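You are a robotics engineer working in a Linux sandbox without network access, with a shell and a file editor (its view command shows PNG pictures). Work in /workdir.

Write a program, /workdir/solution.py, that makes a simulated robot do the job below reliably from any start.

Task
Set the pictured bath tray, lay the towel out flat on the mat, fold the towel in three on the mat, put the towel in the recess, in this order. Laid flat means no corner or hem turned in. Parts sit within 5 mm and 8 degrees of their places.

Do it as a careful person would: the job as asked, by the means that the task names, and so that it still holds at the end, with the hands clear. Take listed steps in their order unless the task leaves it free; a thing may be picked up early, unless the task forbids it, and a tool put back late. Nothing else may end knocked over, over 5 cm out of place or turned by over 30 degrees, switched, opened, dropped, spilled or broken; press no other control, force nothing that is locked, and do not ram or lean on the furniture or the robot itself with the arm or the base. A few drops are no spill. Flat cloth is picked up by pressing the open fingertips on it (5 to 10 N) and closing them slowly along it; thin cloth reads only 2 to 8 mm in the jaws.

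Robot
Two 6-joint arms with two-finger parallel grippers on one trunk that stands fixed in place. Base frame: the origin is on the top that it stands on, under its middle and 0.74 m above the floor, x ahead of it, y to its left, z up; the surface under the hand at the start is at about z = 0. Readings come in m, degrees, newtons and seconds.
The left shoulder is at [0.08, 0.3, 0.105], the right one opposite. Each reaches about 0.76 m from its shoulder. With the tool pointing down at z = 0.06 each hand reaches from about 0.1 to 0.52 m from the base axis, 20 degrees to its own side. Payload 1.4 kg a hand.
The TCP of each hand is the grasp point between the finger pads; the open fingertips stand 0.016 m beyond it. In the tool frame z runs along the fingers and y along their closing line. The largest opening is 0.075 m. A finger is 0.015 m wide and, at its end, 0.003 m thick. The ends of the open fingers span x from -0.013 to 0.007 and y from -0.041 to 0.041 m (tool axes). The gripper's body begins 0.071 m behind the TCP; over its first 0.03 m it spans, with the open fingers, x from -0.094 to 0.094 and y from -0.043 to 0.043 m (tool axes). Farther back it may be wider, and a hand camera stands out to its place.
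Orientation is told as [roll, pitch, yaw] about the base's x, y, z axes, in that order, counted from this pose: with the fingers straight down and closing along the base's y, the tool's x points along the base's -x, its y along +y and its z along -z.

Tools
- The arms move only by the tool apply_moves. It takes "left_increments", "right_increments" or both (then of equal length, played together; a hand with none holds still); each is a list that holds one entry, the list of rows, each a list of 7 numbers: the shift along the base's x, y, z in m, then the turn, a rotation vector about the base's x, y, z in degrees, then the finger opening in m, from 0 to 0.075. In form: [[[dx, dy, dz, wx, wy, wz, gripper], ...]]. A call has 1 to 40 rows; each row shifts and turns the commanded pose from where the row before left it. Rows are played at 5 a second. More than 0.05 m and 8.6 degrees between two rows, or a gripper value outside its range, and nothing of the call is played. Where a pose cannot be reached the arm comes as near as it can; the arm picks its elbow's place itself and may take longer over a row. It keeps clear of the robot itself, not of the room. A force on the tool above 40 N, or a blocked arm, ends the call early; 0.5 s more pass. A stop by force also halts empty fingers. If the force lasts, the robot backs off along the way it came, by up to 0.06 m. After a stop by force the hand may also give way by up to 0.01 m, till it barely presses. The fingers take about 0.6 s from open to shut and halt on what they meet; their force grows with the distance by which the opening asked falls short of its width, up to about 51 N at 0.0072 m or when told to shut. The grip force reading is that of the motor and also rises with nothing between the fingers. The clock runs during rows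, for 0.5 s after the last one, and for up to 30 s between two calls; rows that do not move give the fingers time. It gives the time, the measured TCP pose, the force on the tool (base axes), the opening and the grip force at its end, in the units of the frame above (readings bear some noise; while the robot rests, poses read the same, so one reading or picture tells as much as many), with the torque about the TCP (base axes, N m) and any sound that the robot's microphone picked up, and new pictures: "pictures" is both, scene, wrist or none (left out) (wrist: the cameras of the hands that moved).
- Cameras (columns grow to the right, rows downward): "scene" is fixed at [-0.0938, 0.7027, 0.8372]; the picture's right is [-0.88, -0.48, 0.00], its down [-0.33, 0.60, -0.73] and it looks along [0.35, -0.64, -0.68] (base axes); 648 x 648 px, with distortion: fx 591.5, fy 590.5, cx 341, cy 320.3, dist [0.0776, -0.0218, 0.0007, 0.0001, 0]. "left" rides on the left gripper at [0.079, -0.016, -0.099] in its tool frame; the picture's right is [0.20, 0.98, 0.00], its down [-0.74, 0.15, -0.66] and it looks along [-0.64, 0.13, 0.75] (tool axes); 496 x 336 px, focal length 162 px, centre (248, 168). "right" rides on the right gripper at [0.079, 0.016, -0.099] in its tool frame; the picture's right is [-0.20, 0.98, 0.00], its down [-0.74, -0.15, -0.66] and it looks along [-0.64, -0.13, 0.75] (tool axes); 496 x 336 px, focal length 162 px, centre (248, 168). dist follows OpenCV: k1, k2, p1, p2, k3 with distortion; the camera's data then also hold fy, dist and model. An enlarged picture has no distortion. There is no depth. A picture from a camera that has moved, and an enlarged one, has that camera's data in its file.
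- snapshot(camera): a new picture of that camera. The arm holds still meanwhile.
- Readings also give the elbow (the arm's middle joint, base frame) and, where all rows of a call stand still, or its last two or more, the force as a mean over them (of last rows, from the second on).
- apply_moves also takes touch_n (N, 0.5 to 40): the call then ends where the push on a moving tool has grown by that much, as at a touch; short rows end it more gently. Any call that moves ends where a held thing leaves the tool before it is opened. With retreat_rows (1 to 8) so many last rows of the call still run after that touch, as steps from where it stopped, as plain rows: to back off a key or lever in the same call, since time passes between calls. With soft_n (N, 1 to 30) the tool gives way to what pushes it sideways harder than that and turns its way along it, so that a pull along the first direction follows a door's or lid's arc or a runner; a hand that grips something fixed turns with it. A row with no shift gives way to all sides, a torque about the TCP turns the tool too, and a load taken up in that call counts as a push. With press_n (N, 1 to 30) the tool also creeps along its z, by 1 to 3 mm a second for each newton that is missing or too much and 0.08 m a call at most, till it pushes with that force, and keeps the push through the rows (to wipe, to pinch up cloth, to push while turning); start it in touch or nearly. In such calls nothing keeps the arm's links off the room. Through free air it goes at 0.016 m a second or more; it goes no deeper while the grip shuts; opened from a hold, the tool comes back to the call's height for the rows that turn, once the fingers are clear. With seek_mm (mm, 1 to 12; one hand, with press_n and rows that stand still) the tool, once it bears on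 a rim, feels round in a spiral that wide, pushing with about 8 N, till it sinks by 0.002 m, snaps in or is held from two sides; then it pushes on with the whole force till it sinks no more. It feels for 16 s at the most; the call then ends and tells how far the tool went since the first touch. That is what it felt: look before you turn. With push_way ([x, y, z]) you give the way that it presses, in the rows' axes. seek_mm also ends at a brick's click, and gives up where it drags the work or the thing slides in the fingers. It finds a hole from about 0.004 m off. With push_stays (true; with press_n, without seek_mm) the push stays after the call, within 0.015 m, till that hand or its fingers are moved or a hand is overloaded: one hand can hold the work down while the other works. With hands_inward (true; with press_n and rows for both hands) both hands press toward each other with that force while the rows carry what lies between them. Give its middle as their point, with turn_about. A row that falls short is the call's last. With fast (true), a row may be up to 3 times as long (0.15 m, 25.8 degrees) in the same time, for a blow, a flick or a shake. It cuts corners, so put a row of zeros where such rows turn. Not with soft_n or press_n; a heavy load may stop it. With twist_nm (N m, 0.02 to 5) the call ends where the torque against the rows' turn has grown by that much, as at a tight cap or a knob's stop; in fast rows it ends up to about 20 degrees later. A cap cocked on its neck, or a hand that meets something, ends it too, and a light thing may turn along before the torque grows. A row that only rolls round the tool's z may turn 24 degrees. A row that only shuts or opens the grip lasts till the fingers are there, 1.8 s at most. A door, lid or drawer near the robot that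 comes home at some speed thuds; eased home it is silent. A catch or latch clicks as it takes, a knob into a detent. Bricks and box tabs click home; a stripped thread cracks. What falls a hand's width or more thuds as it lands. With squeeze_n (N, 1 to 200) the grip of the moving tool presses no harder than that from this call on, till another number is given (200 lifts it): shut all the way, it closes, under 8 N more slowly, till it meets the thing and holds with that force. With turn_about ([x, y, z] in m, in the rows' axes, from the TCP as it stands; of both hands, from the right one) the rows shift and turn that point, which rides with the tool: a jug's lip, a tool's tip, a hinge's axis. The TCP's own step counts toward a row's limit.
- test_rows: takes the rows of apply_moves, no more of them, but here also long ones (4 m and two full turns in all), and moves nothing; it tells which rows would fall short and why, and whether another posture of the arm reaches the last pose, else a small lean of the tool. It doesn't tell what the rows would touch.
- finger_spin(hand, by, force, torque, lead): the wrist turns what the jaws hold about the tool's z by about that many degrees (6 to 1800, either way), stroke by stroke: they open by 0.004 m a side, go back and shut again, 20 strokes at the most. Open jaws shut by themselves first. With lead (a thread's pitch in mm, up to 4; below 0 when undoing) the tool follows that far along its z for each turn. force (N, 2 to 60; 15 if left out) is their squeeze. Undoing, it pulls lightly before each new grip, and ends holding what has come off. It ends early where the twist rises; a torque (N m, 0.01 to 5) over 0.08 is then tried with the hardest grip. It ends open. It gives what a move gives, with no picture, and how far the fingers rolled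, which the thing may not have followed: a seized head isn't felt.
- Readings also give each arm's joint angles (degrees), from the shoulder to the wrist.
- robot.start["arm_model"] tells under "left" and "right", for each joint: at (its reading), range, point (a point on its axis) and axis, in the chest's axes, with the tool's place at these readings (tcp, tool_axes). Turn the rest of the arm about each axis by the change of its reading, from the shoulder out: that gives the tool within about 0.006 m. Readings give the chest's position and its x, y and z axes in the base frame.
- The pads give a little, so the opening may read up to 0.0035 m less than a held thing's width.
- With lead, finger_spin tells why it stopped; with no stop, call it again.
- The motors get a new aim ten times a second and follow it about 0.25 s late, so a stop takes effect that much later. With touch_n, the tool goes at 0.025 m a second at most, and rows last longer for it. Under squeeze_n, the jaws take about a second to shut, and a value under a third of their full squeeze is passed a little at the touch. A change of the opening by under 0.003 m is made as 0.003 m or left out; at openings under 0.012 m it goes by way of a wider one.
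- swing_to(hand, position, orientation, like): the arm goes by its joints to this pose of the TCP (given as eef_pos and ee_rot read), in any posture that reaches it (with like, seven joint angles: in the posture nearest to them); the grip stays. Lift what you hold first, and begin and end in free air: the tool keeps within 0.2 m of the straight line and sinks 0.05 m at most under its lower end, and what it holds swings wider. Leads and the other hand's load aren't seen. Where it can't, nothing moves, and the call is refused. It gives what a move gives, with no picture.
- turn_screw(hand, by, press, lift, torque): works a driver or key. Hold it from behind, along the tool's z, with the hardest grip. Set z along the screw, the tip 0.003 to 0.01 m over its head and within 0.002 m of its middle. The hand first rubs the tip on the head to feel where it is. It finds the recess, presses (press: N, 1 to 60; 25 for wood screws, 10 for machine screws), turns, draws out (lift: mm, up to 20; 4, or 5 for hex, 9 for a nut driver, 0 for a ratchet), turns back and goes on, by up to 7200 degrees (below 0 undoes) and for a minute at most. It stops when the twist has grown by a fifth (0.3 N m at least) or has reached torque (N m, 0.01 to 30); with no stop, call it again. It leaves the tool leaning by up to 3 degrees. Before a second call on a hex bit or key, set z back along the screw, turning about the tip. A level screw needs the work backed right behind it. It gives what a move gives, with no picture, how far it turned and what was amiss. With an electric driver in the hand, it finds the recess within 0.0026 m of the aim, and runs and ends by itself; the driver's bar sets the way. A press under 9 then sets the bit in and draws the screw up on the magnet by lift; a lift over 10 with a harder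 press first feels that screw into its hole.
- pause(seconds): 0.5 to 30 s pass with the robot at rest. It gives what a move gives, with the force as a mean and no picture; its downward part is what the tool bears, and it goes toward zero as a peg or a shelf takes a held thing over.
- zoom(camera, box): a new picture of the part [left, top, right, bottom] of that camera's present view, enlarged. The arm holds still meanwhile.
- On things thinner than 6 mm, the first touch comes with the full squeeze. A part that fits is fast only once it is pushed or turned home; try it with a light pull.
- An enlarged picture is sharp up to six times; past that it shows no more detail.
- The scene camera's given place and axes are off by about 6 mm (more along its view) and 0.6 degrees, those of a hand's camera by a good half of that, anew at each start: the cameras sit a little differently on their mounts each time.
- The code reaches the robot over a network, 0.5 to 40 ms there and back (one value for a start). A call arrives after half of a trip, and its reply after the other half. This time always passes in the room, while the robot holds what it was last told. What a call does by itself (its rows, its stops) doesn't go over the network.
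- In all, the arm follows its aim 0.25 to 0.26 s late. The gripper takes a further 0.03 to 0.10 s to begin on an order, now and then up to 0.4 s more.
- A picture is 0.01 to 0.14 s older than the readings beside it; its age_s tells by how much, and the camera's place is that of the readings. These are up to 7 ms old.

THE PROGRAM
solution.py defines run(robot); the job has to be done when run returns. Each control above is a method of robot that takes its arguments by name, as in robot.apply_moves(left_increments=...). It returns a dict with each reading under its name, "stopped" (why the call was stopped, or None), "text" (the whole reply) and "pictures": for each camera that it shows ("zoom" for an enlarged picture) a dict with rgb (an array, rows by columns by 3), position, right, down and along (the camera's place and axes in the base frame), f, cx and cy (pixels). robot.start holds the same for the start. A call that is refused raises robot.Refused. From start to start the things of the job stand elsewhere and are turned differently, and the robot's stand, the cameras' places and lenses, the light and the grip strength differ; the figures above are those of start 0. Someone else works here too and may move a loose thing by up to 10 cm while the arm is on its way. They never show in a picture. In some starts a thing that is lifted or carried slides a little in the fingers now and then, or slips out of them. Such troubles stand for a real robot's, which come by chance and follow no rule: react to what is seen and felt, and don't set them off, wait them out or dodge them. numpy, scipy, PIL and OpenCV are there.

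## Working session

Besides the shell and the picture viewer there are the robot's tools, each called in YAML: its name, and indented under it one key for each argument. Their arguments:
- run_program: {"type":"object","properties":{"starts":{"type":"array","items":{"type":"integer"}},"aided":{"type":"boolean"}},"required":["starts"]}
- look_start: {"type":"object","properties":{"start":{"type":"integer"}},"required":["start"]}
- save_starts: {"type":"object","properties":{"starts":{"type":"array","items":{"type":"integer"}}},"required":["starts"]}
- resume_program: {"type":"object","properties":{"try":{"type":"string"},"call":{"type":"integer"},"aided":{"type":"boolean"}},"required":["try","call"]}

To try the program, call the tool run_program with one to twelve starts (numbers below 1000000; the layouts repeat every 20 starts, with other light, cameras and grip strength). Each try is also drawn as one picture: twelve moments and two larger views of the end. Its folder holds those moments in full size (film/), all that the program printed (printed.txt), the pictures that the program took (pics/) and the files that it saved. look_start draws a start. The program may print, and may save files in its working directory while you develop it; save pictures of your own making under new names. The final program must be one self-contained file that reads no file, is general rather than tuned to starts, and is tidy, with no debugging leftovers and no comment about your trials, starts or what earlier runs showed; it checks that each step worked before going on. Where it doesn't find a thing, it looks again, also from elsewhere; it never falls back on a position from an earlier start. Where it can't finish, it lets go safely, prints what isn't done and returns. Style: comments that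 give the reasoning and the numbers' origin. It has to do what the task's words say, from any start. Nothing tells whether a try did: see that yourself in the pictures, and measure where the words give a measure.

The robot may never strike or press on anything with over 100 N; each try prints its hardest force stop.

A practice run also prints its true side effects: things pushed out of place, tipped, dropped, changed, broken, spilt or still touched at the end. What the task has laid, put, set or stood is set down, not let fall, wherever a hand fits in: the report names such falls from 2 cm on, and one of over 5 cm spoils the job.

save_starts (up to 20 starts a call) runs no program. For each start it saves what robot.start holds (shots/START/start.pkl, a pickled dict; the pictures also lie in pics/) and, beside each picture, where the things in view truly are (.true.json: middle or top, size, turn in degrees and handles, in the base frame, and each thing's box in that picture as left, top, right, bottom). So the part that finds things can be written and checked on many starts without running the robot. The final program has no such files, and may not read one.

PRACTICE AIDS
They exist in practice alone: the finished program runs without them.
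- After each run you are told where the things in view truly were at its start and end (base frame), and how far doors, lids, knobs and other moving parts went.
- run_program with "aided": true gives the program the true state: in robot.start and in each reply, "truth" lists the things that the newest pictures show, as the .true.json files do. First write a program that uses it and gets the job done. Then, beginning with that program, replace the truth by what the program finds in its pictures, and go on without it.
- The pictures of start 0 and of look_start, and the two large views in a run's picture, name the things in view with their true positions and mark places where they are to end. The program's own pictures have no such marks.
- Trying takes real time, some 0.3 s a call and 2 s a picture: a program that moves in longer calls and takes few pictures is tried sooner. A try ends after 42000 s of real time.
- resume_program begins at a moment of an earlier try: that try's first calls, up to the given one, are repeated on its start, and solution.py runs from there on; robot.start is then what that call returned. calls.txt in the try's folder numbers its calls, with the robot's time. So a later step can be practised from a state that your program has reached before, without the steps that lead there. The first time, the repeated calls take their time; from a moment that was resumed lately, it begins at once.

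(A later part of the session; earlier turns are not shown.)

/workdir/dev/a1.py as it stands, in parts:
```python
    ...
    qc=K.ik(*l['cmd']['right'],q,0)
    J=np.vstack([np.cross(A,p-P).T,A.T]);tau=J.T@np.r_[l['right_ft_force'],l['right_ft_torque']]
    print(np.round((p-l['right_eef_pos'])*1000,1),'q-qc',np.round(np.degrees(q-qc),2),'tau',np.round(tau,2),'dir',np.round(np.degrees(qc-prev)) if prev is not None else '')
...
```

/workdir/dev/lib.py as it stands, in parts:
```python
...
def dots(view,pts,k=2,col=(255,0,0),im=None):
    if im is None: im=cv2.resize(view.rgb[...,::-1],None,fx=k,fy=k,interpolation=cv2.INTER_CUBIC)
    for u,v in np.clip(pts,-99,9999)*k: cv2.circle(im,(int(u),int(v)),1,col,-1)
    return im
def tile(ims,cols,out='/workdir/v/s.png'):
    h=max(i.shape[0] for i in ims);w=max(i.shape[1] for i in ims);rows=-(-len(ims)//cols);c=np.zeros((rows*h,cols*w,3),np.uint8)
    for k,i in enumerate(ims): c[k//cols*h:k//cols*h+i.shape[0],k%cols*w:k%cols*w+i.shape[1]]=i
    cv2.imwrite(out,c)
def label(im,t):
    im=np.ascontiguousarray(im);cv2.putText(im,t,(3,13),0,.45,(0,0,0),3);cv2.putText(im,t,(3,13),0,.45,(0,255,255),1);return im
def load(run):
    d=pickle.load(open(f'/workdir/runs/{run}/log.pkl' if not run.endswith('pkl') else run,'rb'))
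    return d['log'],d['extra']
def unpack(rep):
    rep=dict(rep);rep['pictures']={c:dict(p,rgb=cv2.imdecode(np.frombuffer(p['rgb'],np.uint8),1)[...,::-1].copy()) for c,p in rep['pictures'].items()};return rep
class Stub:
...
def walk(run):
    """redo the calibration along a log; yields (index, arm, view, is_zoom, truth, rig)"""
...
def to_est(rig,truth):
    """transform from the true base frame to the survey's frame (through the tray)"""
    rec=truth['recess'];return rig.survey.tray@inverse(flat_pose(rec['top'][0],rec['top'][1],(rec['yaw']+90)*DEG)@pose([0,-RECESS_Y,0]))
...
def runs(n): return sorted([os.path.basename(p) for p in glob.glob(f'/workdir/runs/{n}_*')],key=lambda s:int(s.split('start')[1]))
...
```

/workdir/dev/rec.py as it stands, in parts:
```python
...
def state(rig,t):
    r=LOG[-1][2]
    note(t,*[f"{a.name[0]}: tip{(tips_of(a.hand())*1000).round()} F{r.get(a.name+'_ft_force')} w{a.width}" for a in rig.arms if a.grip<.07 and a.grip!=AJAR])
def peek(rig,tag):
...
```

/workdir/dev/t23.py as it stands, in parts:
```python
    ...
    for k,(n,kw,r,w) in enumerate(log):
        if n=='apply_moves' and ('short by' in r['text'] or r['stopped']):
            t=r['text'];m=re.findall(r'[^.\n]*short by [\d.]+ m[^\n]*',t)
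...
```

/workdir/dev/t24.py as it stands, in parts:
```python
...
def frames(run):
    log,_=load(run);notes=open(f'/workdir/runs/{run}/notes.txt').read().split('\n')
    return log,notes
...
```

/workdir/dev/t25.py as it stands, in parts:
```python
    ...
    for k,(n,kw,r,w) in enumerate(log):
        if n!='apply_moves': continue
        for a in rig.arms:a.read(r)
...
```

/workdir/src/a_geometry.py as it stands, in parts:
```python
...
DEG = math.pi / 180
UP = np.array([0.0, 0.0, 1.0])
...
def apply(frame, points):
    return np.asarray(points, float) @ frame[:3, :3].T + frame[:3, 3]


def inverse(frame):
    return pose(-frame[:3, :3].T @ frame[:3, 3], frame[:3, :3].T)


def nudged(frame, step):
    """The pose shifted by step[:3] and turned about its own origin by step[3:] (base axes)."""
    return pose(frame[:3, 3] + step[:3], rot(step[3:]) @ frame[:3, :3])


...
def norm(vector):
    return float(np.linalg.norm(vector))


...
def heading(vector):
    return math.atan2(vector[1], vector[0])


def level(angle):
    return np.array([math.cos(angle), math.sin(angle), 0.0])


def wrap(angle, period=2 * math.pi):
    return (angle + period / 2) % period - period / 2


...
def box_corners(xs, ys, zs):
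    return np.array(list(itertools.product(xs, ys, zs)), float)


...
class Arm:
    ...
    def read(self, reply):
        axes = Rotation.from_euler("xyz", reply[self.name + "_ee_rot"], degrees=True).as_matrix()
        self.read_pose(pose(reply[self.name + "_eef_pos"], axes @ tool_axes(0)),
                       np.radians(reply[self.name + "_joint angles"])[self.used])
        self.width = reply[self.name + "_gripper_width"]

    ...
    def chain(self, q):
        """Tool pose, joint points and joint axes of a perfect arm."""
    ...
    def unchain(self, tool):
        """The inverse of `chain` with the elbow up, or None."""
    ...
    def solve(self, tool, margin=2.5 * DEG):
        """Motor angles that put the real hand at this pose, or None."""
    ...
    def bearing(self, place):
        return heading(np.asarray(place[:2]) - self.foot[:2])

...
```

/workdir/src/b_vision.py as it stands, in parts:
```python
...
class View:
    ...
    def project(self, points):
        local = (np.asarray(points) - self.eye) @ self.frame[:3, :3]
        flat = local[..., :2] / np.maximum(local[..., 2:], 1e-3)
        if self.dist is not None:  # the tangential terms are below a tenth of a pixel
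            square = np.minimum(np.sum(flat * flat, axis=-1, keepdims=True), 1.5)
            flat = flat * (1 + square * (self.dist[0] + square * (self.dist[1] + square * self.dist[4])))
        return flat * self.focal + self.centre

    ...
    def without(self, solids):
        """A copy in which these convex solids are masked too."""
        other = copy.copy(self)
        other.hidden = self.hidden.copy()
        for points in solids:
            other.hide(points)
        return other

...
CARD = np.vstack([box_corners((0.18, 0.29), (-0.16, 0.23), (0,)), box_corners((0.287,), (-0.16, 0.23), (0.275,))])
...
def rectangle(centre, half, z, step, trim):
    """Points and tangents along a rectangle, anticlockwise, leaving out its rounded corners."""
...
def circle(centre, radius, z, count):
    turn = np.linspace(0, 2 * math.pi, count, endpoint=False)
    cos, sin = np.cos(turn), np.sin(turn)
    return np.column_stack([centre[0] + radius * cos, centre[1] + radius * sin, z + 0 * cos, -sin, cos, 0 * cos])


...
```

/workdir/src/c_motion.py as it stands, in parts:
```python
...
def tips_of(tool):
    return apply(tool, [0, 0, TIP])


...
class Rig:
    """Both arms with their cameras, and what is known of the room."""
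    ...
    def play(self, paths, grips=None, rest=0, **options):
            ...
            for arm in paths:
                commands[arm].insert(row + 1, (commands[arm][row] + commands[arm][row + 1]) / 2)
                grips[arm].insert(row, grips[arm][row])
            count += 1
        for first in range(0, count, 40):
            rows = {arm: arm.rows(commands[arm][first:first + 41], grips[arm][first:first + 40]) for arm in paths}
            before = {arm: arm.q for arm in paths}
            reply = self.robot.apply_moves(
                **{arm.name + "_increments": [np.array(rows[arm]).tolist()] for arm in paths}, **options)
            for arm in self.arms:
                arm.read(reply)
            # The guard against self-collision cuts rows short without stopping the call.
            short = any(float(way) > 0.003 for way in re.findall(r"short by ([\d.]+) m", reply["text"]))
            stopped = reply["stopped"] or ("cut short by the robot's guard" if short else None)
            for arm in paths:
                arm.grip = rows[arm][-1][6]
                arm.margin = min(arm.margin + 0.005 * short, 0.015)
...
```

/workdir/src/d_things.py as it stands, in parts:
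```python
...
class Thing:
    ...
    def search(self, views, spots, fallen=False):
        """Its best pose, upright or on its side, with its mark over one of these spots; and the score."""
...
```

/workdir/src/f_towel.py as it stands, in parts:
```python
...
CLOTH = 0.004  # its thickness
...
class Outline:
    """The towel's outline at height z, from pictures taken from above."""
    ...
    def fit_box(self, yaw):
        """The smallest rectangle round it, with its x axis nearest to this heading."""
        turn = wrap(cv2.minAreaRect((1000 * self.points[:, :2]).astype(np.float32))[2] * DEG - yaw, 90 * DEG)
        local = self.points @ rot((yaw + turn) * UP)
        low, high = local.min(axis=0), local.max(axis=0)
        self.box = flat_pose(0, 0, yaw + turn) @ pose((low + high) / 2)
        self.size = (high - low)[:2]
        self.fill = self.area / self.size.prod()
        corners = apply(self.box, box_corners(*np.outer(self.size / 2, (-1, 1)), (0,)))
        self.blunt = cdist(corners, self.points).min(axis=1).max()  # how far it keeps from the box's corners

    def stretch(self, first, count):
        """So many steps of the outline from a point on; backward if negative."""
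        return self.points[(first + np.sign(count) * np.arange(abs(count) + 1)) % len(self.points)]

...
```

```bash
cd /workdir; for a in 0:163 1:156 3:77 6:52; do s=${a%:*}; k=${a#*:}; grep -B5 "^\[$k .*TROUBLE" runs/011_start$s/notes.txt | cut -c1-220| sed 's/array//g' | tail -5; echo; done; for a in 0:214 1:134 1:182 6:123 10:155; do s=${a%:*}; k=${a#*:}; grep -B4 "^\[$k .*TROUBLE" runs/011_start$s/notes.txt | grep -v FLAT | sed -E 's/TOWEL.*\| //; s/array//g' | cut -c1-220 | head -4; echo; done
```

```text
[152 282s] FLAT
[152 282s] pinch {'left': (([0.503, 0.189]), 0, 4, 0.0, 0.034), 'right': (([ 0.503, -0.065]), -204, 28, 0.0, 0.034)}
[162 298s] pressed l: tip[499. 190.   2.] F[6.2, -0.5, 6.6] w0.034 r: tip[508. -62.   4.] F[-0.2, -1.1, 4.9] w0.034
[163 300s] shut l: tip[500. 182.   2.] F[-6.4, 3.5, 4.7] w0.0041 r: tip[520. -52.   4.] F[-3.4, -4.3, 4.1] w0.003
[163 300s] TROUBLE a pose on the way is out of reach

[146 289s] TOWEL True 2 True 0.939 size [0.295 0.295] fill 0.97 blunt 0.0088 at [0.313 0.124] 4 | open 0.99 top 0.011 (452,276,3) (470,-9,3) (180,-31,3) (159,260,5)
[146 289s] pinch {'left': (([0.44, 0.25]), 4, 0, 0.0, 0.05), 'right': (([0.456, 0.015]), -200, 24, 0.0, 0.05)}
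[155 304s] pressed l: tip[438. 250.   4.] F[5.2, -1.3, 5.9] w0.0497 r: tip[457.  19.   5.] F[1.7, 0.4, 1.0] w0.05
[156 305s] shut l: tip[439. 233.   4.] F[-3.4, 1.8, 4.4] w0.0047 r: tip[470.  35.   2.] F[-3.8, -6.8, 3.6] w0.0041
[156 305s] TROUBLE a pose on the way is out of reach

[73 142s] shut l: tip[481. 165.   3.] F[-5.9, 2.8, 4.3] w0.0057 r: tip[458. -71.   3.] F[4.2, 3.6, 5.7] w0.0048
[75 147s] up l: tip[256. 179. 347.] F[-0.2, -0.8, -2.6] w0.0054 r: tip[255. -59. 349.] F[0.7, 0.2, 0.1] w0.0045
[75 147s] span 0.231 True 1
[76 147s] PEEK hang
[77 152s] TROUBLE a pose on the way is out of reach

[49 92s] up l: tip[257. 151. 357.] F[0.2, 0.3, -1.8] w0.005 r: tip[258. -26. 348.] F[-0.7, -0.4, -4.4] w0.0084
[50 95s] taut l: tip[259. 181. 364.] F[0.1, -1.9, 1.0] w0.005 r: tip[258. -26. 348.] F[1.0, -0.9, -3.3] w0.0084
[50 95s] span 0.204 False 1
[51 95s] PEEK hang
[52 100s] TROUBLE a pose on the way is out of reach

[203 356s] open 0.62 top 0.029 (383,198,20) (366,-88,22) (233,-81,3) (236,211,5)
[203 356s] pinch {'left': (([0.243, 0.187]), 0, 0, 0.0, 0.034), 'right': (([ 0.243, -0.075]), 0, 0, 0.0, 0.034)}
[213 368s] pressed l: tip[241. 187.   2.] F[1.2, 0.3, 7.3] w0.0337 r: tip[251. -69.   3.] F[0.0, -0.1, 1.0] w0.0344
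[214 370s] shut l: tip[242. 179.   2.] F[-2.2, 3.5, 9.2] w0.0 r: tip[251. -57.   1.] F[-1.2, -4.5, 6.4] w0.0041

[123 249s] pinch {'left': (([0.44, 0.25]), 2, 0, 0.0, 0.034), 'right': (([ 0.448, -0.003]), -202, 16, 0.0, 0.034)}
[133 265s] pressed l: tip[435. 251.   4.] F[4.7, 0.1, 5.2] w0.0335 r: tip[454.   3.   3.] F[0.0, -0.7, 3.3] w0.0344
[134 266s] shut l: tip[436. 242.   3.] F[-3.9, 2.5, 5.0] w0.0049 r: tip[465.  15.   2.] F[-3.7, -5.4, 3.3] w0.0
[134 266s] TROUBLE the fingers have no hold on the towel

[171 330s] open 0.95 top 0.019 (462,278,4) (483,8,3) (207,-33,3) (169,257,5)
[171 330s] pinch {'left': (([0.451, 0.251]), 5, 0, 0.0, 0.05), 'right': (([0.455, 0.006]), -265, 12, 3.0, 0.05)}
[181 346s] pressed l: tip[453. 250.   5.] F[4.6, -0.1, 5.4] w0.0502 r: tip[461.   9.  10.] F[4.1, 4.1, 2.4] w0.05
[182 348s] shut l: tip[453. 233.   3.] F[-4.3, 2.1, 5.2] w0.0043 r: tip[466.  12.  10.] F[0.4, -0.2, 1.0] w0.0

[112 202s] pinch {'left': (([0.48 , 0.196]), 0, 0, 0.0, 0.034), 'right': (([ 0.48, -0.06]), 0, 8, 0.0, 0.034)}
[122 216s] pressed l: tip[483. 196.   3.] F[5.6, -1.2, 4.9] w0.0336 r: tip[480. -60.   2.] F[5.4, 2.4, 5.9] w0.0336
[123 217s] shut l: tip[483. 188.   3.] F[-2.8, 2.0, 4.7] w0.0045 r: tip[485. -50.   2.] F[-6.6, -5.3, 3.8] w0.0
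[123 217s] TROUBLE the fingers have no hold on the towel

[144 284s] pinch {'left': (([0.501, 0.197]), 2, 4, 0.0, 0.034), 'right': (([ 0.504, -0.067]), -268, 16, 3.0, 0.034)}
[154 297s] pressed l: tip[498. 199.   3.] F[5.5, -1.0, 6.8] w0.0339 r: tip[510. -66.   5.] F[4.8, 2.8, 5.9] w0.0335
[155 299s] shut l: tip[500. 188.   2.] F[-4.1, 1.6, 5.0] w0.0051 r: tip[512. -64.   4.] F[4.8, 2.1, 6.4] w0.0
[155 299s] TROUBLE the fingers have no hold on the towel
```

```bash
cd /workdir/dev; cat > t26.py <<'E'
from lib import *
def torques(a,r):
    tool,P,H=a.chain(a.q);F=np.array(r[a.name+'_ft_force']);M=np.array(r[a.name+'_ft_torque'])
    return np.array([h@(np.cross(tool[:3,3]-p,F)+M) for p,h in zip(P,H)])
D=[]
for run in runs('009')+runs('011'):
    log,_=load(run);st=Stub();st.start=unpack(log[0][2]);rig=Rig(st)
    cmd={a:a.chain(a.q)[0] for a in rig.arms};alive={a:True for a in rig.arms}
    for k,(n,kw,r,w) in enumerate(log[:120]):
        if n!='apply_moves': continue
        for a in rig.arms:
            a.read(r)
            if a.name+'_increments' not in kw: continue
            if 'press_n' in kw or r['stopped'] or 'short by' in r['text']: alive[a]=False
            if not alive[a]: continue
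            for row in kw[a.name+'_increments'][0]: cmd[a]=nudged(cmd[a],np.r_[row[:3],np.array(row[3:6])*DEG])
            qc=a.unchain(cmd[a])
            if qc is not None: D.append((run,a.name,k,np.degrees(qc-a.q),torques(a,r),np.degrees(a.q)))
pickle.dump(D,open('tq.pkl','wb'))
E=np.array([d[3] for d in D]);T=np.array([d[4] for d in D]);print(len(D))
from PIL import Image,ImageDraw
im=np.full((560,1260,3),255,np.uint8)
for j in range(6):
    A=np.c_[E[:,j],np.ones(len(E))];c=np.linalg.lstsq(A,T[:,j],rcond=None)[0];print(j,'K',-c[0]/DEG,'off',c[1],'res deg',np.std((T[:,j]-A@c)/c[0]),'std e',E[:,j].std(),'std t',T[:,j].std())
    s=np.percentile(abs(T[:,j]),98)*1.3
    for e,t,d in zip(E[:,j],T[:,j],D): cv2.circle(im,(int(j%3*420+210+np.clip(e,-2.5,2.5)*80),int(j//3*280+140-np.clip(t/s,-1,1)*135)),1,(255,0,0) if d[1]=='left' else (0,0,255),-1)
    cv2.putText(im,f'j{j} +-{s:.2f}Nm +-2.5deg',(j%3*420+5,j//3*280+15),0,.45,(0,0,0),1);cv2.rectangle(im,(j%3*420,j//3*280),(j%3*420+420,j//3*280+280),(0,0,0))
cv2.imwrite('/workdir/v/s.png',im)
E
python3 t26.py
```

```text
530
0 K 25.693157672008542 off -0.03155645281195049 res deg 0.8245627267825427 std e 0.3419165194843433 std t 0.4002878427075861
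1 K -2.4702695977204248 off 0.009039402105868321 res deg 14.8080303563792 std e 0.9899715157771599 std t 0.6398635572400643
2 K 52.22131661072575 off -0.05569180646523512 res deg 0.6812306113182389 std e 0.922441068999599 std t 1.0451618484778145
3 K -19.26157533670867 off 0.09691092929053578 res deg 2.021706345695282 std e 0.8619596897193688 std t 0.7388476943195061
4 K 2.2146102637166893 off 0.0008979278781700813 res deg 3.445009276173284 std e 0.6596510541612605 std t 0.13557643803266176
5 K 4.195679837967131 off 0.006935393639567273 res deg 1.3854169944140977 std e 0.6343586687449377 std t 0.11158126634290466
```

View /workdir/v/s.png

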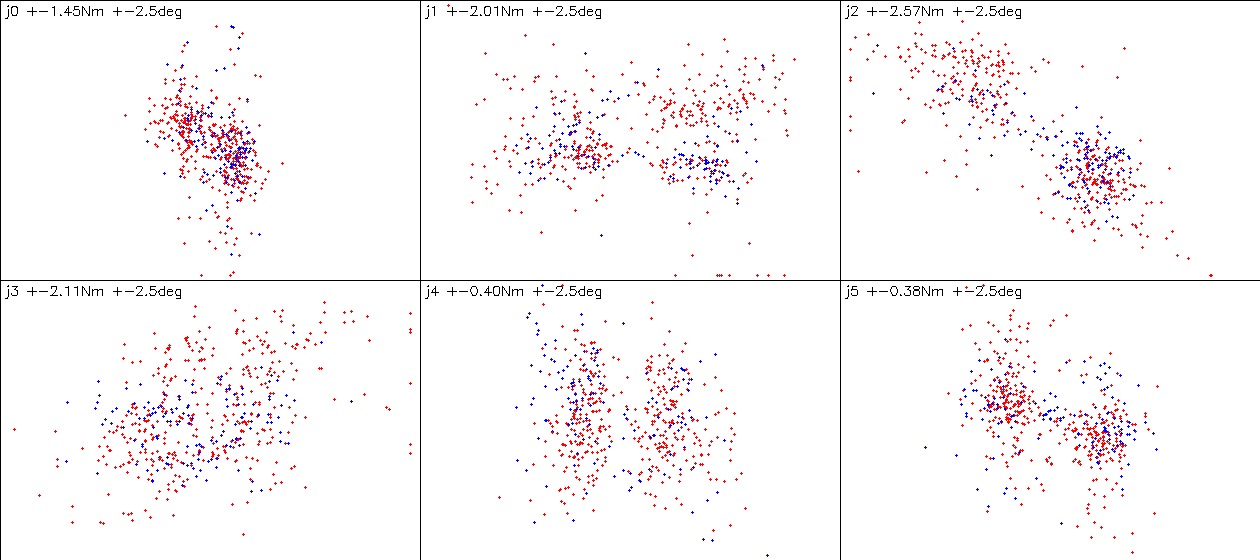

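```bash
cd /workdir/dev; cat > t27.py <<'E'
from lib import *
rows=[]
for run in runs(sys.argv[1]):
    log,_=load(run);N=open(f'/workdir/runs/{run}/notes.txt').read().split('\n');st=Stub();st.start=unpack(log[0][2]);rig=Rig(st)
    for i,l in enumerate(N):
        if '] pinch' in l and 'pressed' in N[i+1]:
            plan=eval(l.split('pinch ')[1].replace('np.float64',''),{'array':np.array});k=int(N[i+1][1:].split()[0])
            for h,(spot,yaw,tilt,c,op) in plan.items():
                a=getattr(rig,h);P=[];Q=[]
                for kk in (k-1,k,k+1): a.read(log[kk][2]);P.append(tips_of(a.chain(a.q)[0]));Q.append(a.q)
                m=re.search(h[0]+r': tip\[(.*?)\] F',N[i+1]);tip=np.array([float(x) for x in m.group(1).split()])
                rad=level(a.bearing(spot));Rm=np.array([rad,np.cross(UP,rad),UP]);r=norm(spot-a.foot[:2])
                rows.append((r,run[9:],k,h[0],round(wrap(yaw*DEG-a.bearing(spot))/DEG),tilt,(Rm@(tip-np.r_[spot,0]*1000)).round(),(Rm@(P[1]-P[0])*1000).round(),(Rm@(P[2]-P[1])*1000).round(),(Rm@log[k][2][h+'_ft_force']).round(),(Rm@log[k+1][2][h+'_ft_force']).round(),np.degrees(Q[1]-Q[0])[1:4].round(1),round(a.width*1000,1)))
rows.sort(key=lambda r:r[0]);print(len(rows))
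for r in rows[::3]+[r for r in rows if r[-1]<1.5]: print(f'{r[0]:.2f}',*[str(x).replace('.]',']').replace('. ',' ') for x in r[1:]])
E
python3 t27.py 011
```

```text
127
0.16 1 109 l 97 0 [ 0 -1  4] [-1 -1 -8] [15 -2 -0] [-1 -0 10] [-4  1 10] [ 0.6  1.6 -2.2] 4.9
0.19 4 109 l 40 0 [ 1 -1  4] [  2   0 -11] [ 8 -8 -0] [ 0  1 10] [-4  2  9] [ 0.8  1.8 -3.4] 3.3
0.21 3 103 l 25 0 [ 9 -1  4] [ 6  0 -9] [ 6 -9 -1] [ 0 -0  3] [-4  2  9] [ 0.6  1.6 -3.8] 3.3
0.22 0 233 l 36 0 [11  0  5] [  9   1 -16] [ 10 -12  -2] [-0 -0  3] [-4  3  8] [ 1.8  1.8 -5.1] 4.1
0.23 10 204 l 41 0 [-2  1  3] [ -1  -0 -11] [ 12 -16  -0] [ 1 -1  5] [-3  4  8] [ 0   2.7 -3.4] 4.7
0.26 10 28 l 53 0 [ 1 -1  6] [ 1  0 -5] [-1 -0 -1] [-1  2  7] [-1  1  9] [ 0.4  0.7 -1.5] 7.0
0.27 8 28 l -9 0 [ 2 -0  4] [ 1 -0 -7] [-0  1  0] [-0 -0  9] [-1  1  8] [ 0.4  1.1 -1.9] 7.2
0.29 5 114 l 105 0 [ 2 -1  2] [ 1 -1 -9] [ 7 -2 -0] [-1  1  8] [-3 -0  8] [ 0.8  1.4 -2.4] 7.8
0.29 7 27 l -24 0 [1 1 6] [ 3  0 -5] [ 1  3 -1] [ 0 -0  8] [-0  0  8] [ 0.4  0.7 -1.7] 7.9
0.29 5 136 r -49 0 [ 1 -2  2] [ 1  0 -9] [10 11  0] [ 1 -1  8] [-5 -1  7] [ 0.6  1.4 -2.3] 8.3
0.29 11 113 l -48 0 [2 0 3] [ 1  0 -8] [-2 -3  0] [0 0 8] [3 1 8] [ 0.4  1.3 -2.2] 2.1
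0.30 0 233 r -51 0 [ 1 -0  1] [  0   1 -17] [17 15  0] [ 0 -1  6] [-4 -1  7] [ 1.4  2.3 -3.7] 5.2
0.31 2 94 r -38 0 [-0 -1  3] [ 1 -0 -8] [ 8 11  1] [ 1 -1  8] [-4 -2  7] [ 0.3  1.3 -2.1] 6.6
0.31 3 161 l 63 0 [-1 -0 11] [-0 -0 -1] [-0 -1  1] [-0  1  8] [-0  1  4] [ 0   0.2 -0.3] 11.7
0.32 8 104 l -51 0 [9 1 6] [ 5 -1 -7] [-3 -4 -1] [1 0 3] [4 0 7] [ 0.1  1.4 -3.1] 4.9
0.32 1 91 l -32 0 [3 1 3] [ 2 -0 -8] [1 3 1] [ 0 -1 10] [-0 -1  8] [ 0.7  1  -1.9] 5.9
0.34 0 92 l -12 0 [1 2 2] [  0   0 -10] [-0  2 -0] [ 1 -1  8] [ 1 -0  9] [ 0.5  1.5 -2.1] 4.1
0.35 2 153 l -9 0 [2 0 1] [  1  -0 -10] [ 0  3 -0] [1 1 8] [1 1 7] [ 0.6  1.5 -2.4] 3.6
0.35 6 46 l 2 0 [-2  1  6] [-2  0 -5] [  1 -10   0] [ 1 -0  8] [-2  2  6] [ 0   1.1 -1 ] 5.3
0.36 1 109 r -26 0 [2 1 0] [  1   0 -12] [1 5 2] [3 1 8] [-5 -2  5] [ 0.8  1.6 -2.5] 5.0
0.37 1 74 l -66 0 [0 0 4] [ 1  0 -8] [2 3 0] [ 0 -1  8] [ 2 -2  9] [ 0.5  1.2 -1.9] 3.4
0.38 8 86 l 84 0 [2 0 4] [ 0 -0 -7] [ 2 -2  0] [0 1 8] [-0  1  9] [ 0.2  1.3 -1.9] 5.3
0.38 9 71 l -33 0 [-0 -2  1] [  0  -0 -10] [-2 -3  0] [0 0 7] [4 2 7] [ 0.4  1.6 -2.1] 5.9
0.38 1 133 l 9 0 [-5  0  4] [-2 -0 -8] [  1 -10  -1] [5 1 5] [-4  2  5] [-0.2  2.2 -2.1] 4.9
0.39 8 214 r -30 0 [4 2 9] [ 3  0 -9] [10 12  2] [ 5 -1  2] [-5 -1  4] [ 0  2 -3] 4.2
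0.39 6 189 r -36 0 [ 9  1 12] [ 8  0 -7] [14 11 -0] [ 4 -0  3] [-6 -1  4] [-0.1  1.6 -3.6] 3.1
0.41 5 30 l 39 0 [2 2 6] [-0 -0 -5] [ 1 -1  1] [ 5 -0  8] [4 1 8] [-0.3  1.6 -1.7] 7.1
0.42 3 126 l 20 0 [5 1 4] [ 2 -0 -8] [  6 -12  -0] [ 5 -0  4] [-7  1  4] [-0.1  2  -2.7] 3.6
0.43 2 169 r -116 0 [1 1 6] [ 3  0 -4] [14 -4  0] [ 1 -1  8] [-6 -0  6] [ 0   1.1 -1.9] 5.0
0.43 8 128 l 20 0 [ 3 -2  5] [ 1 -0 -6] [  7 -13   1] [7 1 4] [-3  1  4] [-0.7  2.4 -2.4] 3.4
0.43 0 134 l 12 0 [ 1 -1  3] [  1  -0 -10] [ 3 -8 -0] [6 1 6] [-2  2  6] [-0.4  3  -3.1] 3.3
0.44 7 81 l 15 0 [1 1 1] [-1  0 -9] [ 2 -8  0] [ 5 -1  8] [-8  1  4] [-0   2  -1.9] 7.9
0.45 3 47 r -37 0 [-5 -1  4] [-0  0 -9] [3 0 0] [ 4 -0  7] [-2  0  4] [ 0.2  1.8 -1.7] 4.8
0.45 6 142 l 14 4 [4 2 5] [  3  -0 -10] [  9 -23  -1] [6 0 2] [-3  1  2] [-0.4  2.9 -3.4] 4.5
0.45 10 154 l 15 4 [-3  1  3] [-1  0 -8] [  4 -10  -1] [6 0 7] [-4  1  5] [-0.4  2.6 -2.1] 5.1
0.46 4 64 r -43 4 [-4  2  5] [ 0  1 -2] [ 3  0 -0] [ 6 -1  6] [-1 -1  4] [-1   2.2 -1.9] 3.7
0.46 0 188 l 15 4 [-5 -0  3] [ -6  -0 -12] [  7 -12   0] [6 1 4] [-4 -0  2] [-1.5  5.6 -3.5] 3.7
0.48 7 81 r -29 8 [ 2 -0  3] [ -3   0 -12] [ 9 10  1] [ 8 -1  2] [-8 -0  2] [-1   4.6 -3.2] 3.2
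0.49 1 133 r 121 16 [8 1 3] [ 7  1 -9] [15  2 -1] [-0 -1  3] [-6 -2  3] [ 1.2  0.3 -2.6] 0.0
0.50 10 154 r 64 16 [ 6 -2  5] [  0   1 -18] [ 3  0 -0] [6 0 6] [ 5 -0  6] [-0.1  4.4 -4 ] 0.0
0.50 10 180 r 65 16 [-2 -1  6] [ -2  -0 -10] [ 5 -0 -1] [7 1 4] [ 5 -0  9] [-2   6.2 -4.5] 4.3
0.51 5 114 r 100 12 [ 5 -4  4] [ -2  -3 -19] [5 0 2] [5 3 7] [-3  0  3] [ 0.2  4.2 -3.5] 2.9
0.55 6 71 l -47 28 [ 2 -1  6] [ 2 -1 -3] [-4 -8 -0] [6 1 5] [6 1 6] [-2.1  5  -4.4] 5.3
0.21 0 213 l 32 0 [-2 -1  2] [ -2  -1 -11] [ 6 -7 -1] [1 1 7] [-4  2  9] [ 0.1  2.6 -3.2] 0.0
0.48 6 122 r -30 8 [0 0 2] [-1  0 -7] [ 9  6 -0] [ 6 -1  6] [-8 -1  4] [-1.4  4.3 -3.3] 0.0
0.49 1 133 r 121 16 [8 1 3] [ 7  1 -9] [15  2 -1] [-0 -1  3] [-6 -2  3] [ 1.2  0.3 -2.6] 0.0
0.50 1 181 r 57 12 [ 7 -1 10] [ 4  0 -7] [ 6 -0  1] [6 1 2] [ 0 -0  1] [-1   3.6 -3.7] 0.0
0.50 10 154 r 64 16 [ 6 -2  5] [  0   1 -18] [ 3  0 -0] [6 0 6] [ 5 -0  6] [-0.1  4.4 -4 ] 0.0
```

```bash
cd /workdir/dev; cat > t28.py <<'E'
from lib import *
# collect outlines of a run (with calibration redone) -> outl.pkl
out={}
for run in runs(sys.argv[1]):
    N=open(f'/workdir/runs/{run}/notes.txt').read().split('\n');marks={int(l[1:].split()[0]):l for l in N if 'TOWEL' in l};bad={int(l[1:].split()[0]) for l in N if 'no longer' in l}
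    V=[];O=[];ims=[]
    for k,arm,v,z,truth,rig in walk(run):
        if arm is None: continue
        V.append(v.without([apply(rig.survey.tray,CARD)]))
        if k in marks:
            n=int(marks[k].split()[4]);looks=[V[-2*n:][2*i:2*i+2] for i in range(n)]
            o=Outline(looks,rig.survey.mat,CLOTH);t=truth['towel']
            O.append(dict(k=k,o=o,mat=rig.survey.mat,open=t['lies_open'],top=t['top_z'],corners=apply(to_est(rig,truth),t['own_corners']) if 'recess' in truth else None,err=[a.error.copy() for a in rig.arms],places=rig.survey.places.copy()))
        if k in bad or k+1 in bad:
            im=dots(v,v.project(O[-1]['o'].points+CLOTH*UP),1,(0,0,255));im[v.hidden>.5]//=2;out.setdefault('ims',[]).append(label(im,f'{run[9:]}:{k} {v.fitted}'))
    out[run]=O
ims=out.pop('ims',[]);pickle.dump({r:[dict(d,o=d['o'].__dict__) for d in O] for r,O in out.items()},open(f'outl{sys.argv[1]}.pkl','wb'))
if ims: tile([ims[i] for i in (0,1,6,7,12,13,14,15,20,21) if i<len(ims)],4)
E
time python3 t28.py 011
```

```text
real	1m15.123s
user	1m14.364s
sys	0m2.436s
```

View /workdir/v/s.png

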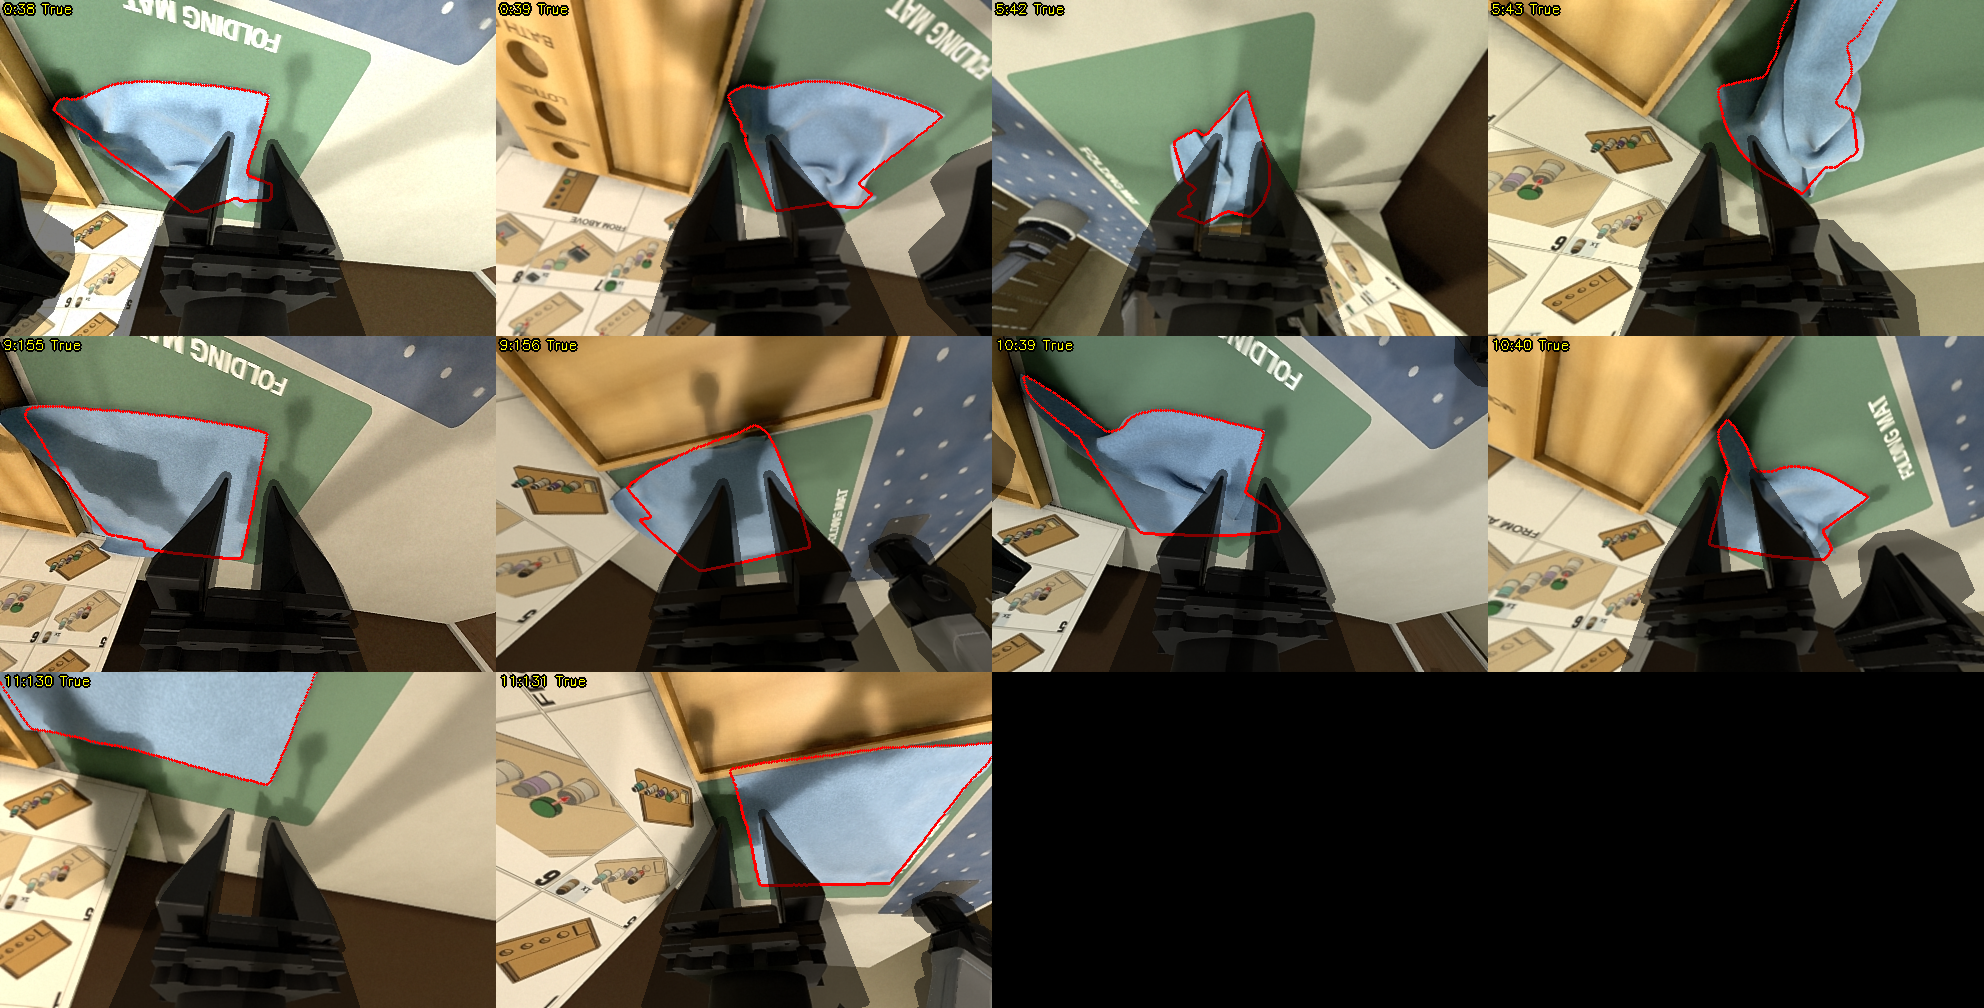

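```bash
cd /workdir; python3 - <<'E'
s=open('src/f_towel.py').read()
old=s[s.index("        corners = apply(self.box, box_corners(*np.outer(self.size / 2"):s.index("    def stretch(")]
new='''        self.quad = {signs: self.square_corner(signs) for signs in itertools.product((-1, 1), repeat=2)}
        self.blunt = cdist(list(self.quad.values()), self.points).min(axis=1).max()  # a corner turned in shows here

    def square_corner(self, signs):
        """Where the two edges meet that run toward a corner of the box, each fitted from 1.5 to 6 cm off."""
        local = apply(inverse(self.box), self.points)[:, :2] * signs
        tip = local[local.sum(axis=1).argmax()]
        lines = []
        for axis in (0, 1):
            back, aside = (tip - local)[:, 1 - axis], abs(tip - local)[:, axis]
            edge = local[(back > 0.015) & (back < 0.06) & (aside < 0.012 + 0.5 * back)]
            lines.append(np.polyfit(edge[:, 1 - axis], edge[:, axis], 1) if len(edge) > 5 else (0, tip[axis]))
        (a, b), (c, d) = lines
        return apply(self.box, [*(np.linalg.solve([[1, -a], [-c, 1]], [b, d]) * signs), 0])

'''
s=s.replace(old,new);open('src/f_towel.py','w').write(s)
E
cd dev; cat > t29.py <<'E'
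from lib import *
D=pickle.load(open(f'outl{sys.argv[1]}.pkl','rb'));rows=[]
for run,O in D.items():
    last=None
    for d in O:
        o=Outline.__new__(Outline);o.__dict__.update(d['o'])
        if d['open']<.9 or d['corners'] is None or d['open']==last: continue
        last=d['open'];o.fit_box(heading(d['mat'][:3,0]));Q=np.array([o.quad[k] for k in((1,1),(1,-1),(-1,-1),(-1,1))])
        C=d['corners'][cdist(Q,d['corners']*[1,1,0]).argmin(axis=1)]
        e=(Q-C)@o.box[:3,:3];e=e[:,:2]*[(1,1),(1,-1),(-1,-1),(-1,1)]
        sides=np.linalg.norm(Q-np.roll(Q,1,axis=0),axis=1)
        rows.append((d['open'],d['top'],run[9:],d['k'],o.whole,round(o.area/.09,3),round(o.fill,3),(cdist(Q,o.points).min(axis=1)*1000).round(),(sides*1000).round(),(e.ravel()*1000).round(),(C[:,2]*1000).round()))
for r in sorted(rows,key=lambda r:r[:2]): print(*[re.sub(r' +',' ',str(x).replace('.]',']').replace('. ',' ')) for x in r])
E
python3 t29.py 011
```

```text
0.9 0.024 3 36 True 0.859 0.884 [4 6 4 3] [292 286 254 277] [ 3 -1 8 -2 -2 3 -2 2] [3 3 3 4]
0.91 0.019 0 103 True 0.857 0.868 [2 1 0 2] [290 250 273 289] [ -2 -2 8 32 -11 1 2 1] [3 3 4 3]
0.92 0.024 11 106 True 0.882 0.89 [ 9 3 14 3] [300 291 257 297] [ 8 3 3 1 8 11 -1 2] [3 4 3 4]
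0.94 0.019 11 89 True 0.9 0.92 [3 6 3 3] [271 294 293 284] [-2 1 2 2 1 -0 5 -2] [4 3 4 9]
0.94 0.03 2 87 True 0.909 0.935 [3 8 2 3] [295 292 268 297] [ 3 -2 2 6 -0 -2 0 1] [4 3 3 3]
0.94 0.037 9 93 False 0.889 0.925 [1 6 9 2] [289 288 229 291] [-2 -3 -8 4 3 11 -1 -1] [ 3 32 37 10]
0.95 0.019 1 171 False 0.907 0.936 [3 5 3 3] [293 262 264 293] [ -0 1 -17 -10 1 0 -1 0] [4 3 3 5]
0.95 0.025 3 116 True 0.92 0.938 [2 0 0 1] [281 302 262 288] [ 2 -2 11 11 -0 -4 -1 -0] [5 3 5 3]
0.96 0.017 0 127 True 0.925 0.93 [2 2 1 3] [295 300 255 291] [-1 -1 1 2 -3 1 3 -4] [3 6 3 6]
0.96 0.018 8 94 True 0.916 0.925 [3 2 0 2] [289 290 286 277] [-0 -1 -0 -1 -1 4 -1 1] [ 3 3 10 4]
0.96 0.019 1 102 True 0.917 0.92 [2 3 2 1] [289 289 274 286] [ 1 -1 1 -1 5 -5 -1 -0] [3 3 8 3]
0.96 0.027 6 90 False 0.91 0.93 [3 1 2 3] [297 273 263 296] [ 3 -7 -7 -7 -1 -1 1 -0] [ 5 16 4 6]
0.96 0.028 3 62 True 0.927 0.941 [3 2 3 1] [289 293 248 292] [ 1 1 -0 -1 -9 6 -2 -2] [3 3 3 3]
0.97 0.01 0 178 False 0.924 0.959 [1 0 1 1] [284 270 280 295] [-5 -4 -3 -4 -3 -1 -1 -1] [3 6 3 6]
0.97 0.011 1 85 True 0.915 0.926 [ 3 18 3 3] [288 304 292 277] [-1 -1 0 15 1 -1 -1 0] [3 3 3 3]
0.97 0.011 8 80 True 0.927 0.919 [3 5 2 2] [287 295 286 283] [ 1 0 -1 3 1 -2 0 1] [3 3 4 3]
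0.97 0.016 5 148 True 0.938 0.949 [3 1 1 0] [290 296 280 277] [ 1 0 -2 0 -2 -2 -0 -4] [3 3 3 5]
0.98 0.008 7 71 True 0.952 0.961 [3 2 1 3] [289 295 285 290] [ 0 0 1 -0 -2 -1 -1 2] [3 5 3 3]
0.98 0.01 10 170 False 0.93 0.956 [2 1 1 1] [287 277 275 296] [ 0 -3 -9 -3 -2 -1 -1 -1] [4 3 7 3]
0.98 0.011 5 129 True 0.948 0.965 [1 1 3 2] [287 282 289 300] [-0 -2 -5 1 -0 1 -1 1] [3 3 3 3]
0.98 0.012 1 123 True 0.953 0.964 [3 3 3 3] [285 297 295 287] [ 2 1 1 -0 1 -1 -1 3] [3 3 3 5]
0.98 0.013 0 152 True 0.935 0.968 [3 3 1 1] [289 283 269 293] [-3 -1 -9 -3 -3 -0 0 -2] [3 4 3 6]
0.98 0.013 6 132 True 0.945 0.955 [1 1 2 1] [287 272 291 294] [-3 -3 -2 -3 1 -2 -1 -1] [4 3 7 3]
0.98 0.013 11 127 True 0.945 0.945 [3 1 2 2] [289 294 298 280] [ 0 -0 2 5 1 -4 -2 -2] [ 4 13 3 10]
0.98 0.014 10 119 True 0.941 0.957 [3 2 2 1] [288 296 281 276] [-0 0 -0 -1 -3 -7 -0 -3] [3 3 5 3]
0.98 0.018 8 118 True 0.944 0.94 [3 1 4 0] [290 299 279 273] [ 1 1 2 8 -3 -7 -2 -1] [ 3 18 6 4]
0.98 0.023 2 161 True 0.936 0.941 [0 4 1 1] [293 294 259 293] [-0 -4 -0 3 -7 2 -1 1] [4 3 4 3]
0.99 0.011 1 146 False 0.952 0.972 [1 1 3 2] [291 284 290 294] [-1 -1 -1 -1 1 1 -2 1] [3 3 3 5]
0.99 0.011 10 144 True 0.952 0.959 [4 2 1 1] [296 291 280 294] [ 2 -1 -3 1 -2 -2 -0 -1] [4 3 7 3]
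1.0 0.008 2 147 True 0.954 0.962 [4 2 2 0] [289 296 297 287] [ 1 3 -3 -1 3 -1 -3 1] [3 7 3 4]
1.0 0.011 4 79 True 0.971 0.972 [3 2 3 4] [298 295 288 296] [ 1 2 -0 -1 -3 2 1 4] [4 3 5 3]
1.0 0.015 6 112 True 0.955 0.972 [3 2 2 1] [295 295 286 279] [ 3 -2 -1 -1 3 -8 -2 -2] [7 3 6 3]
```

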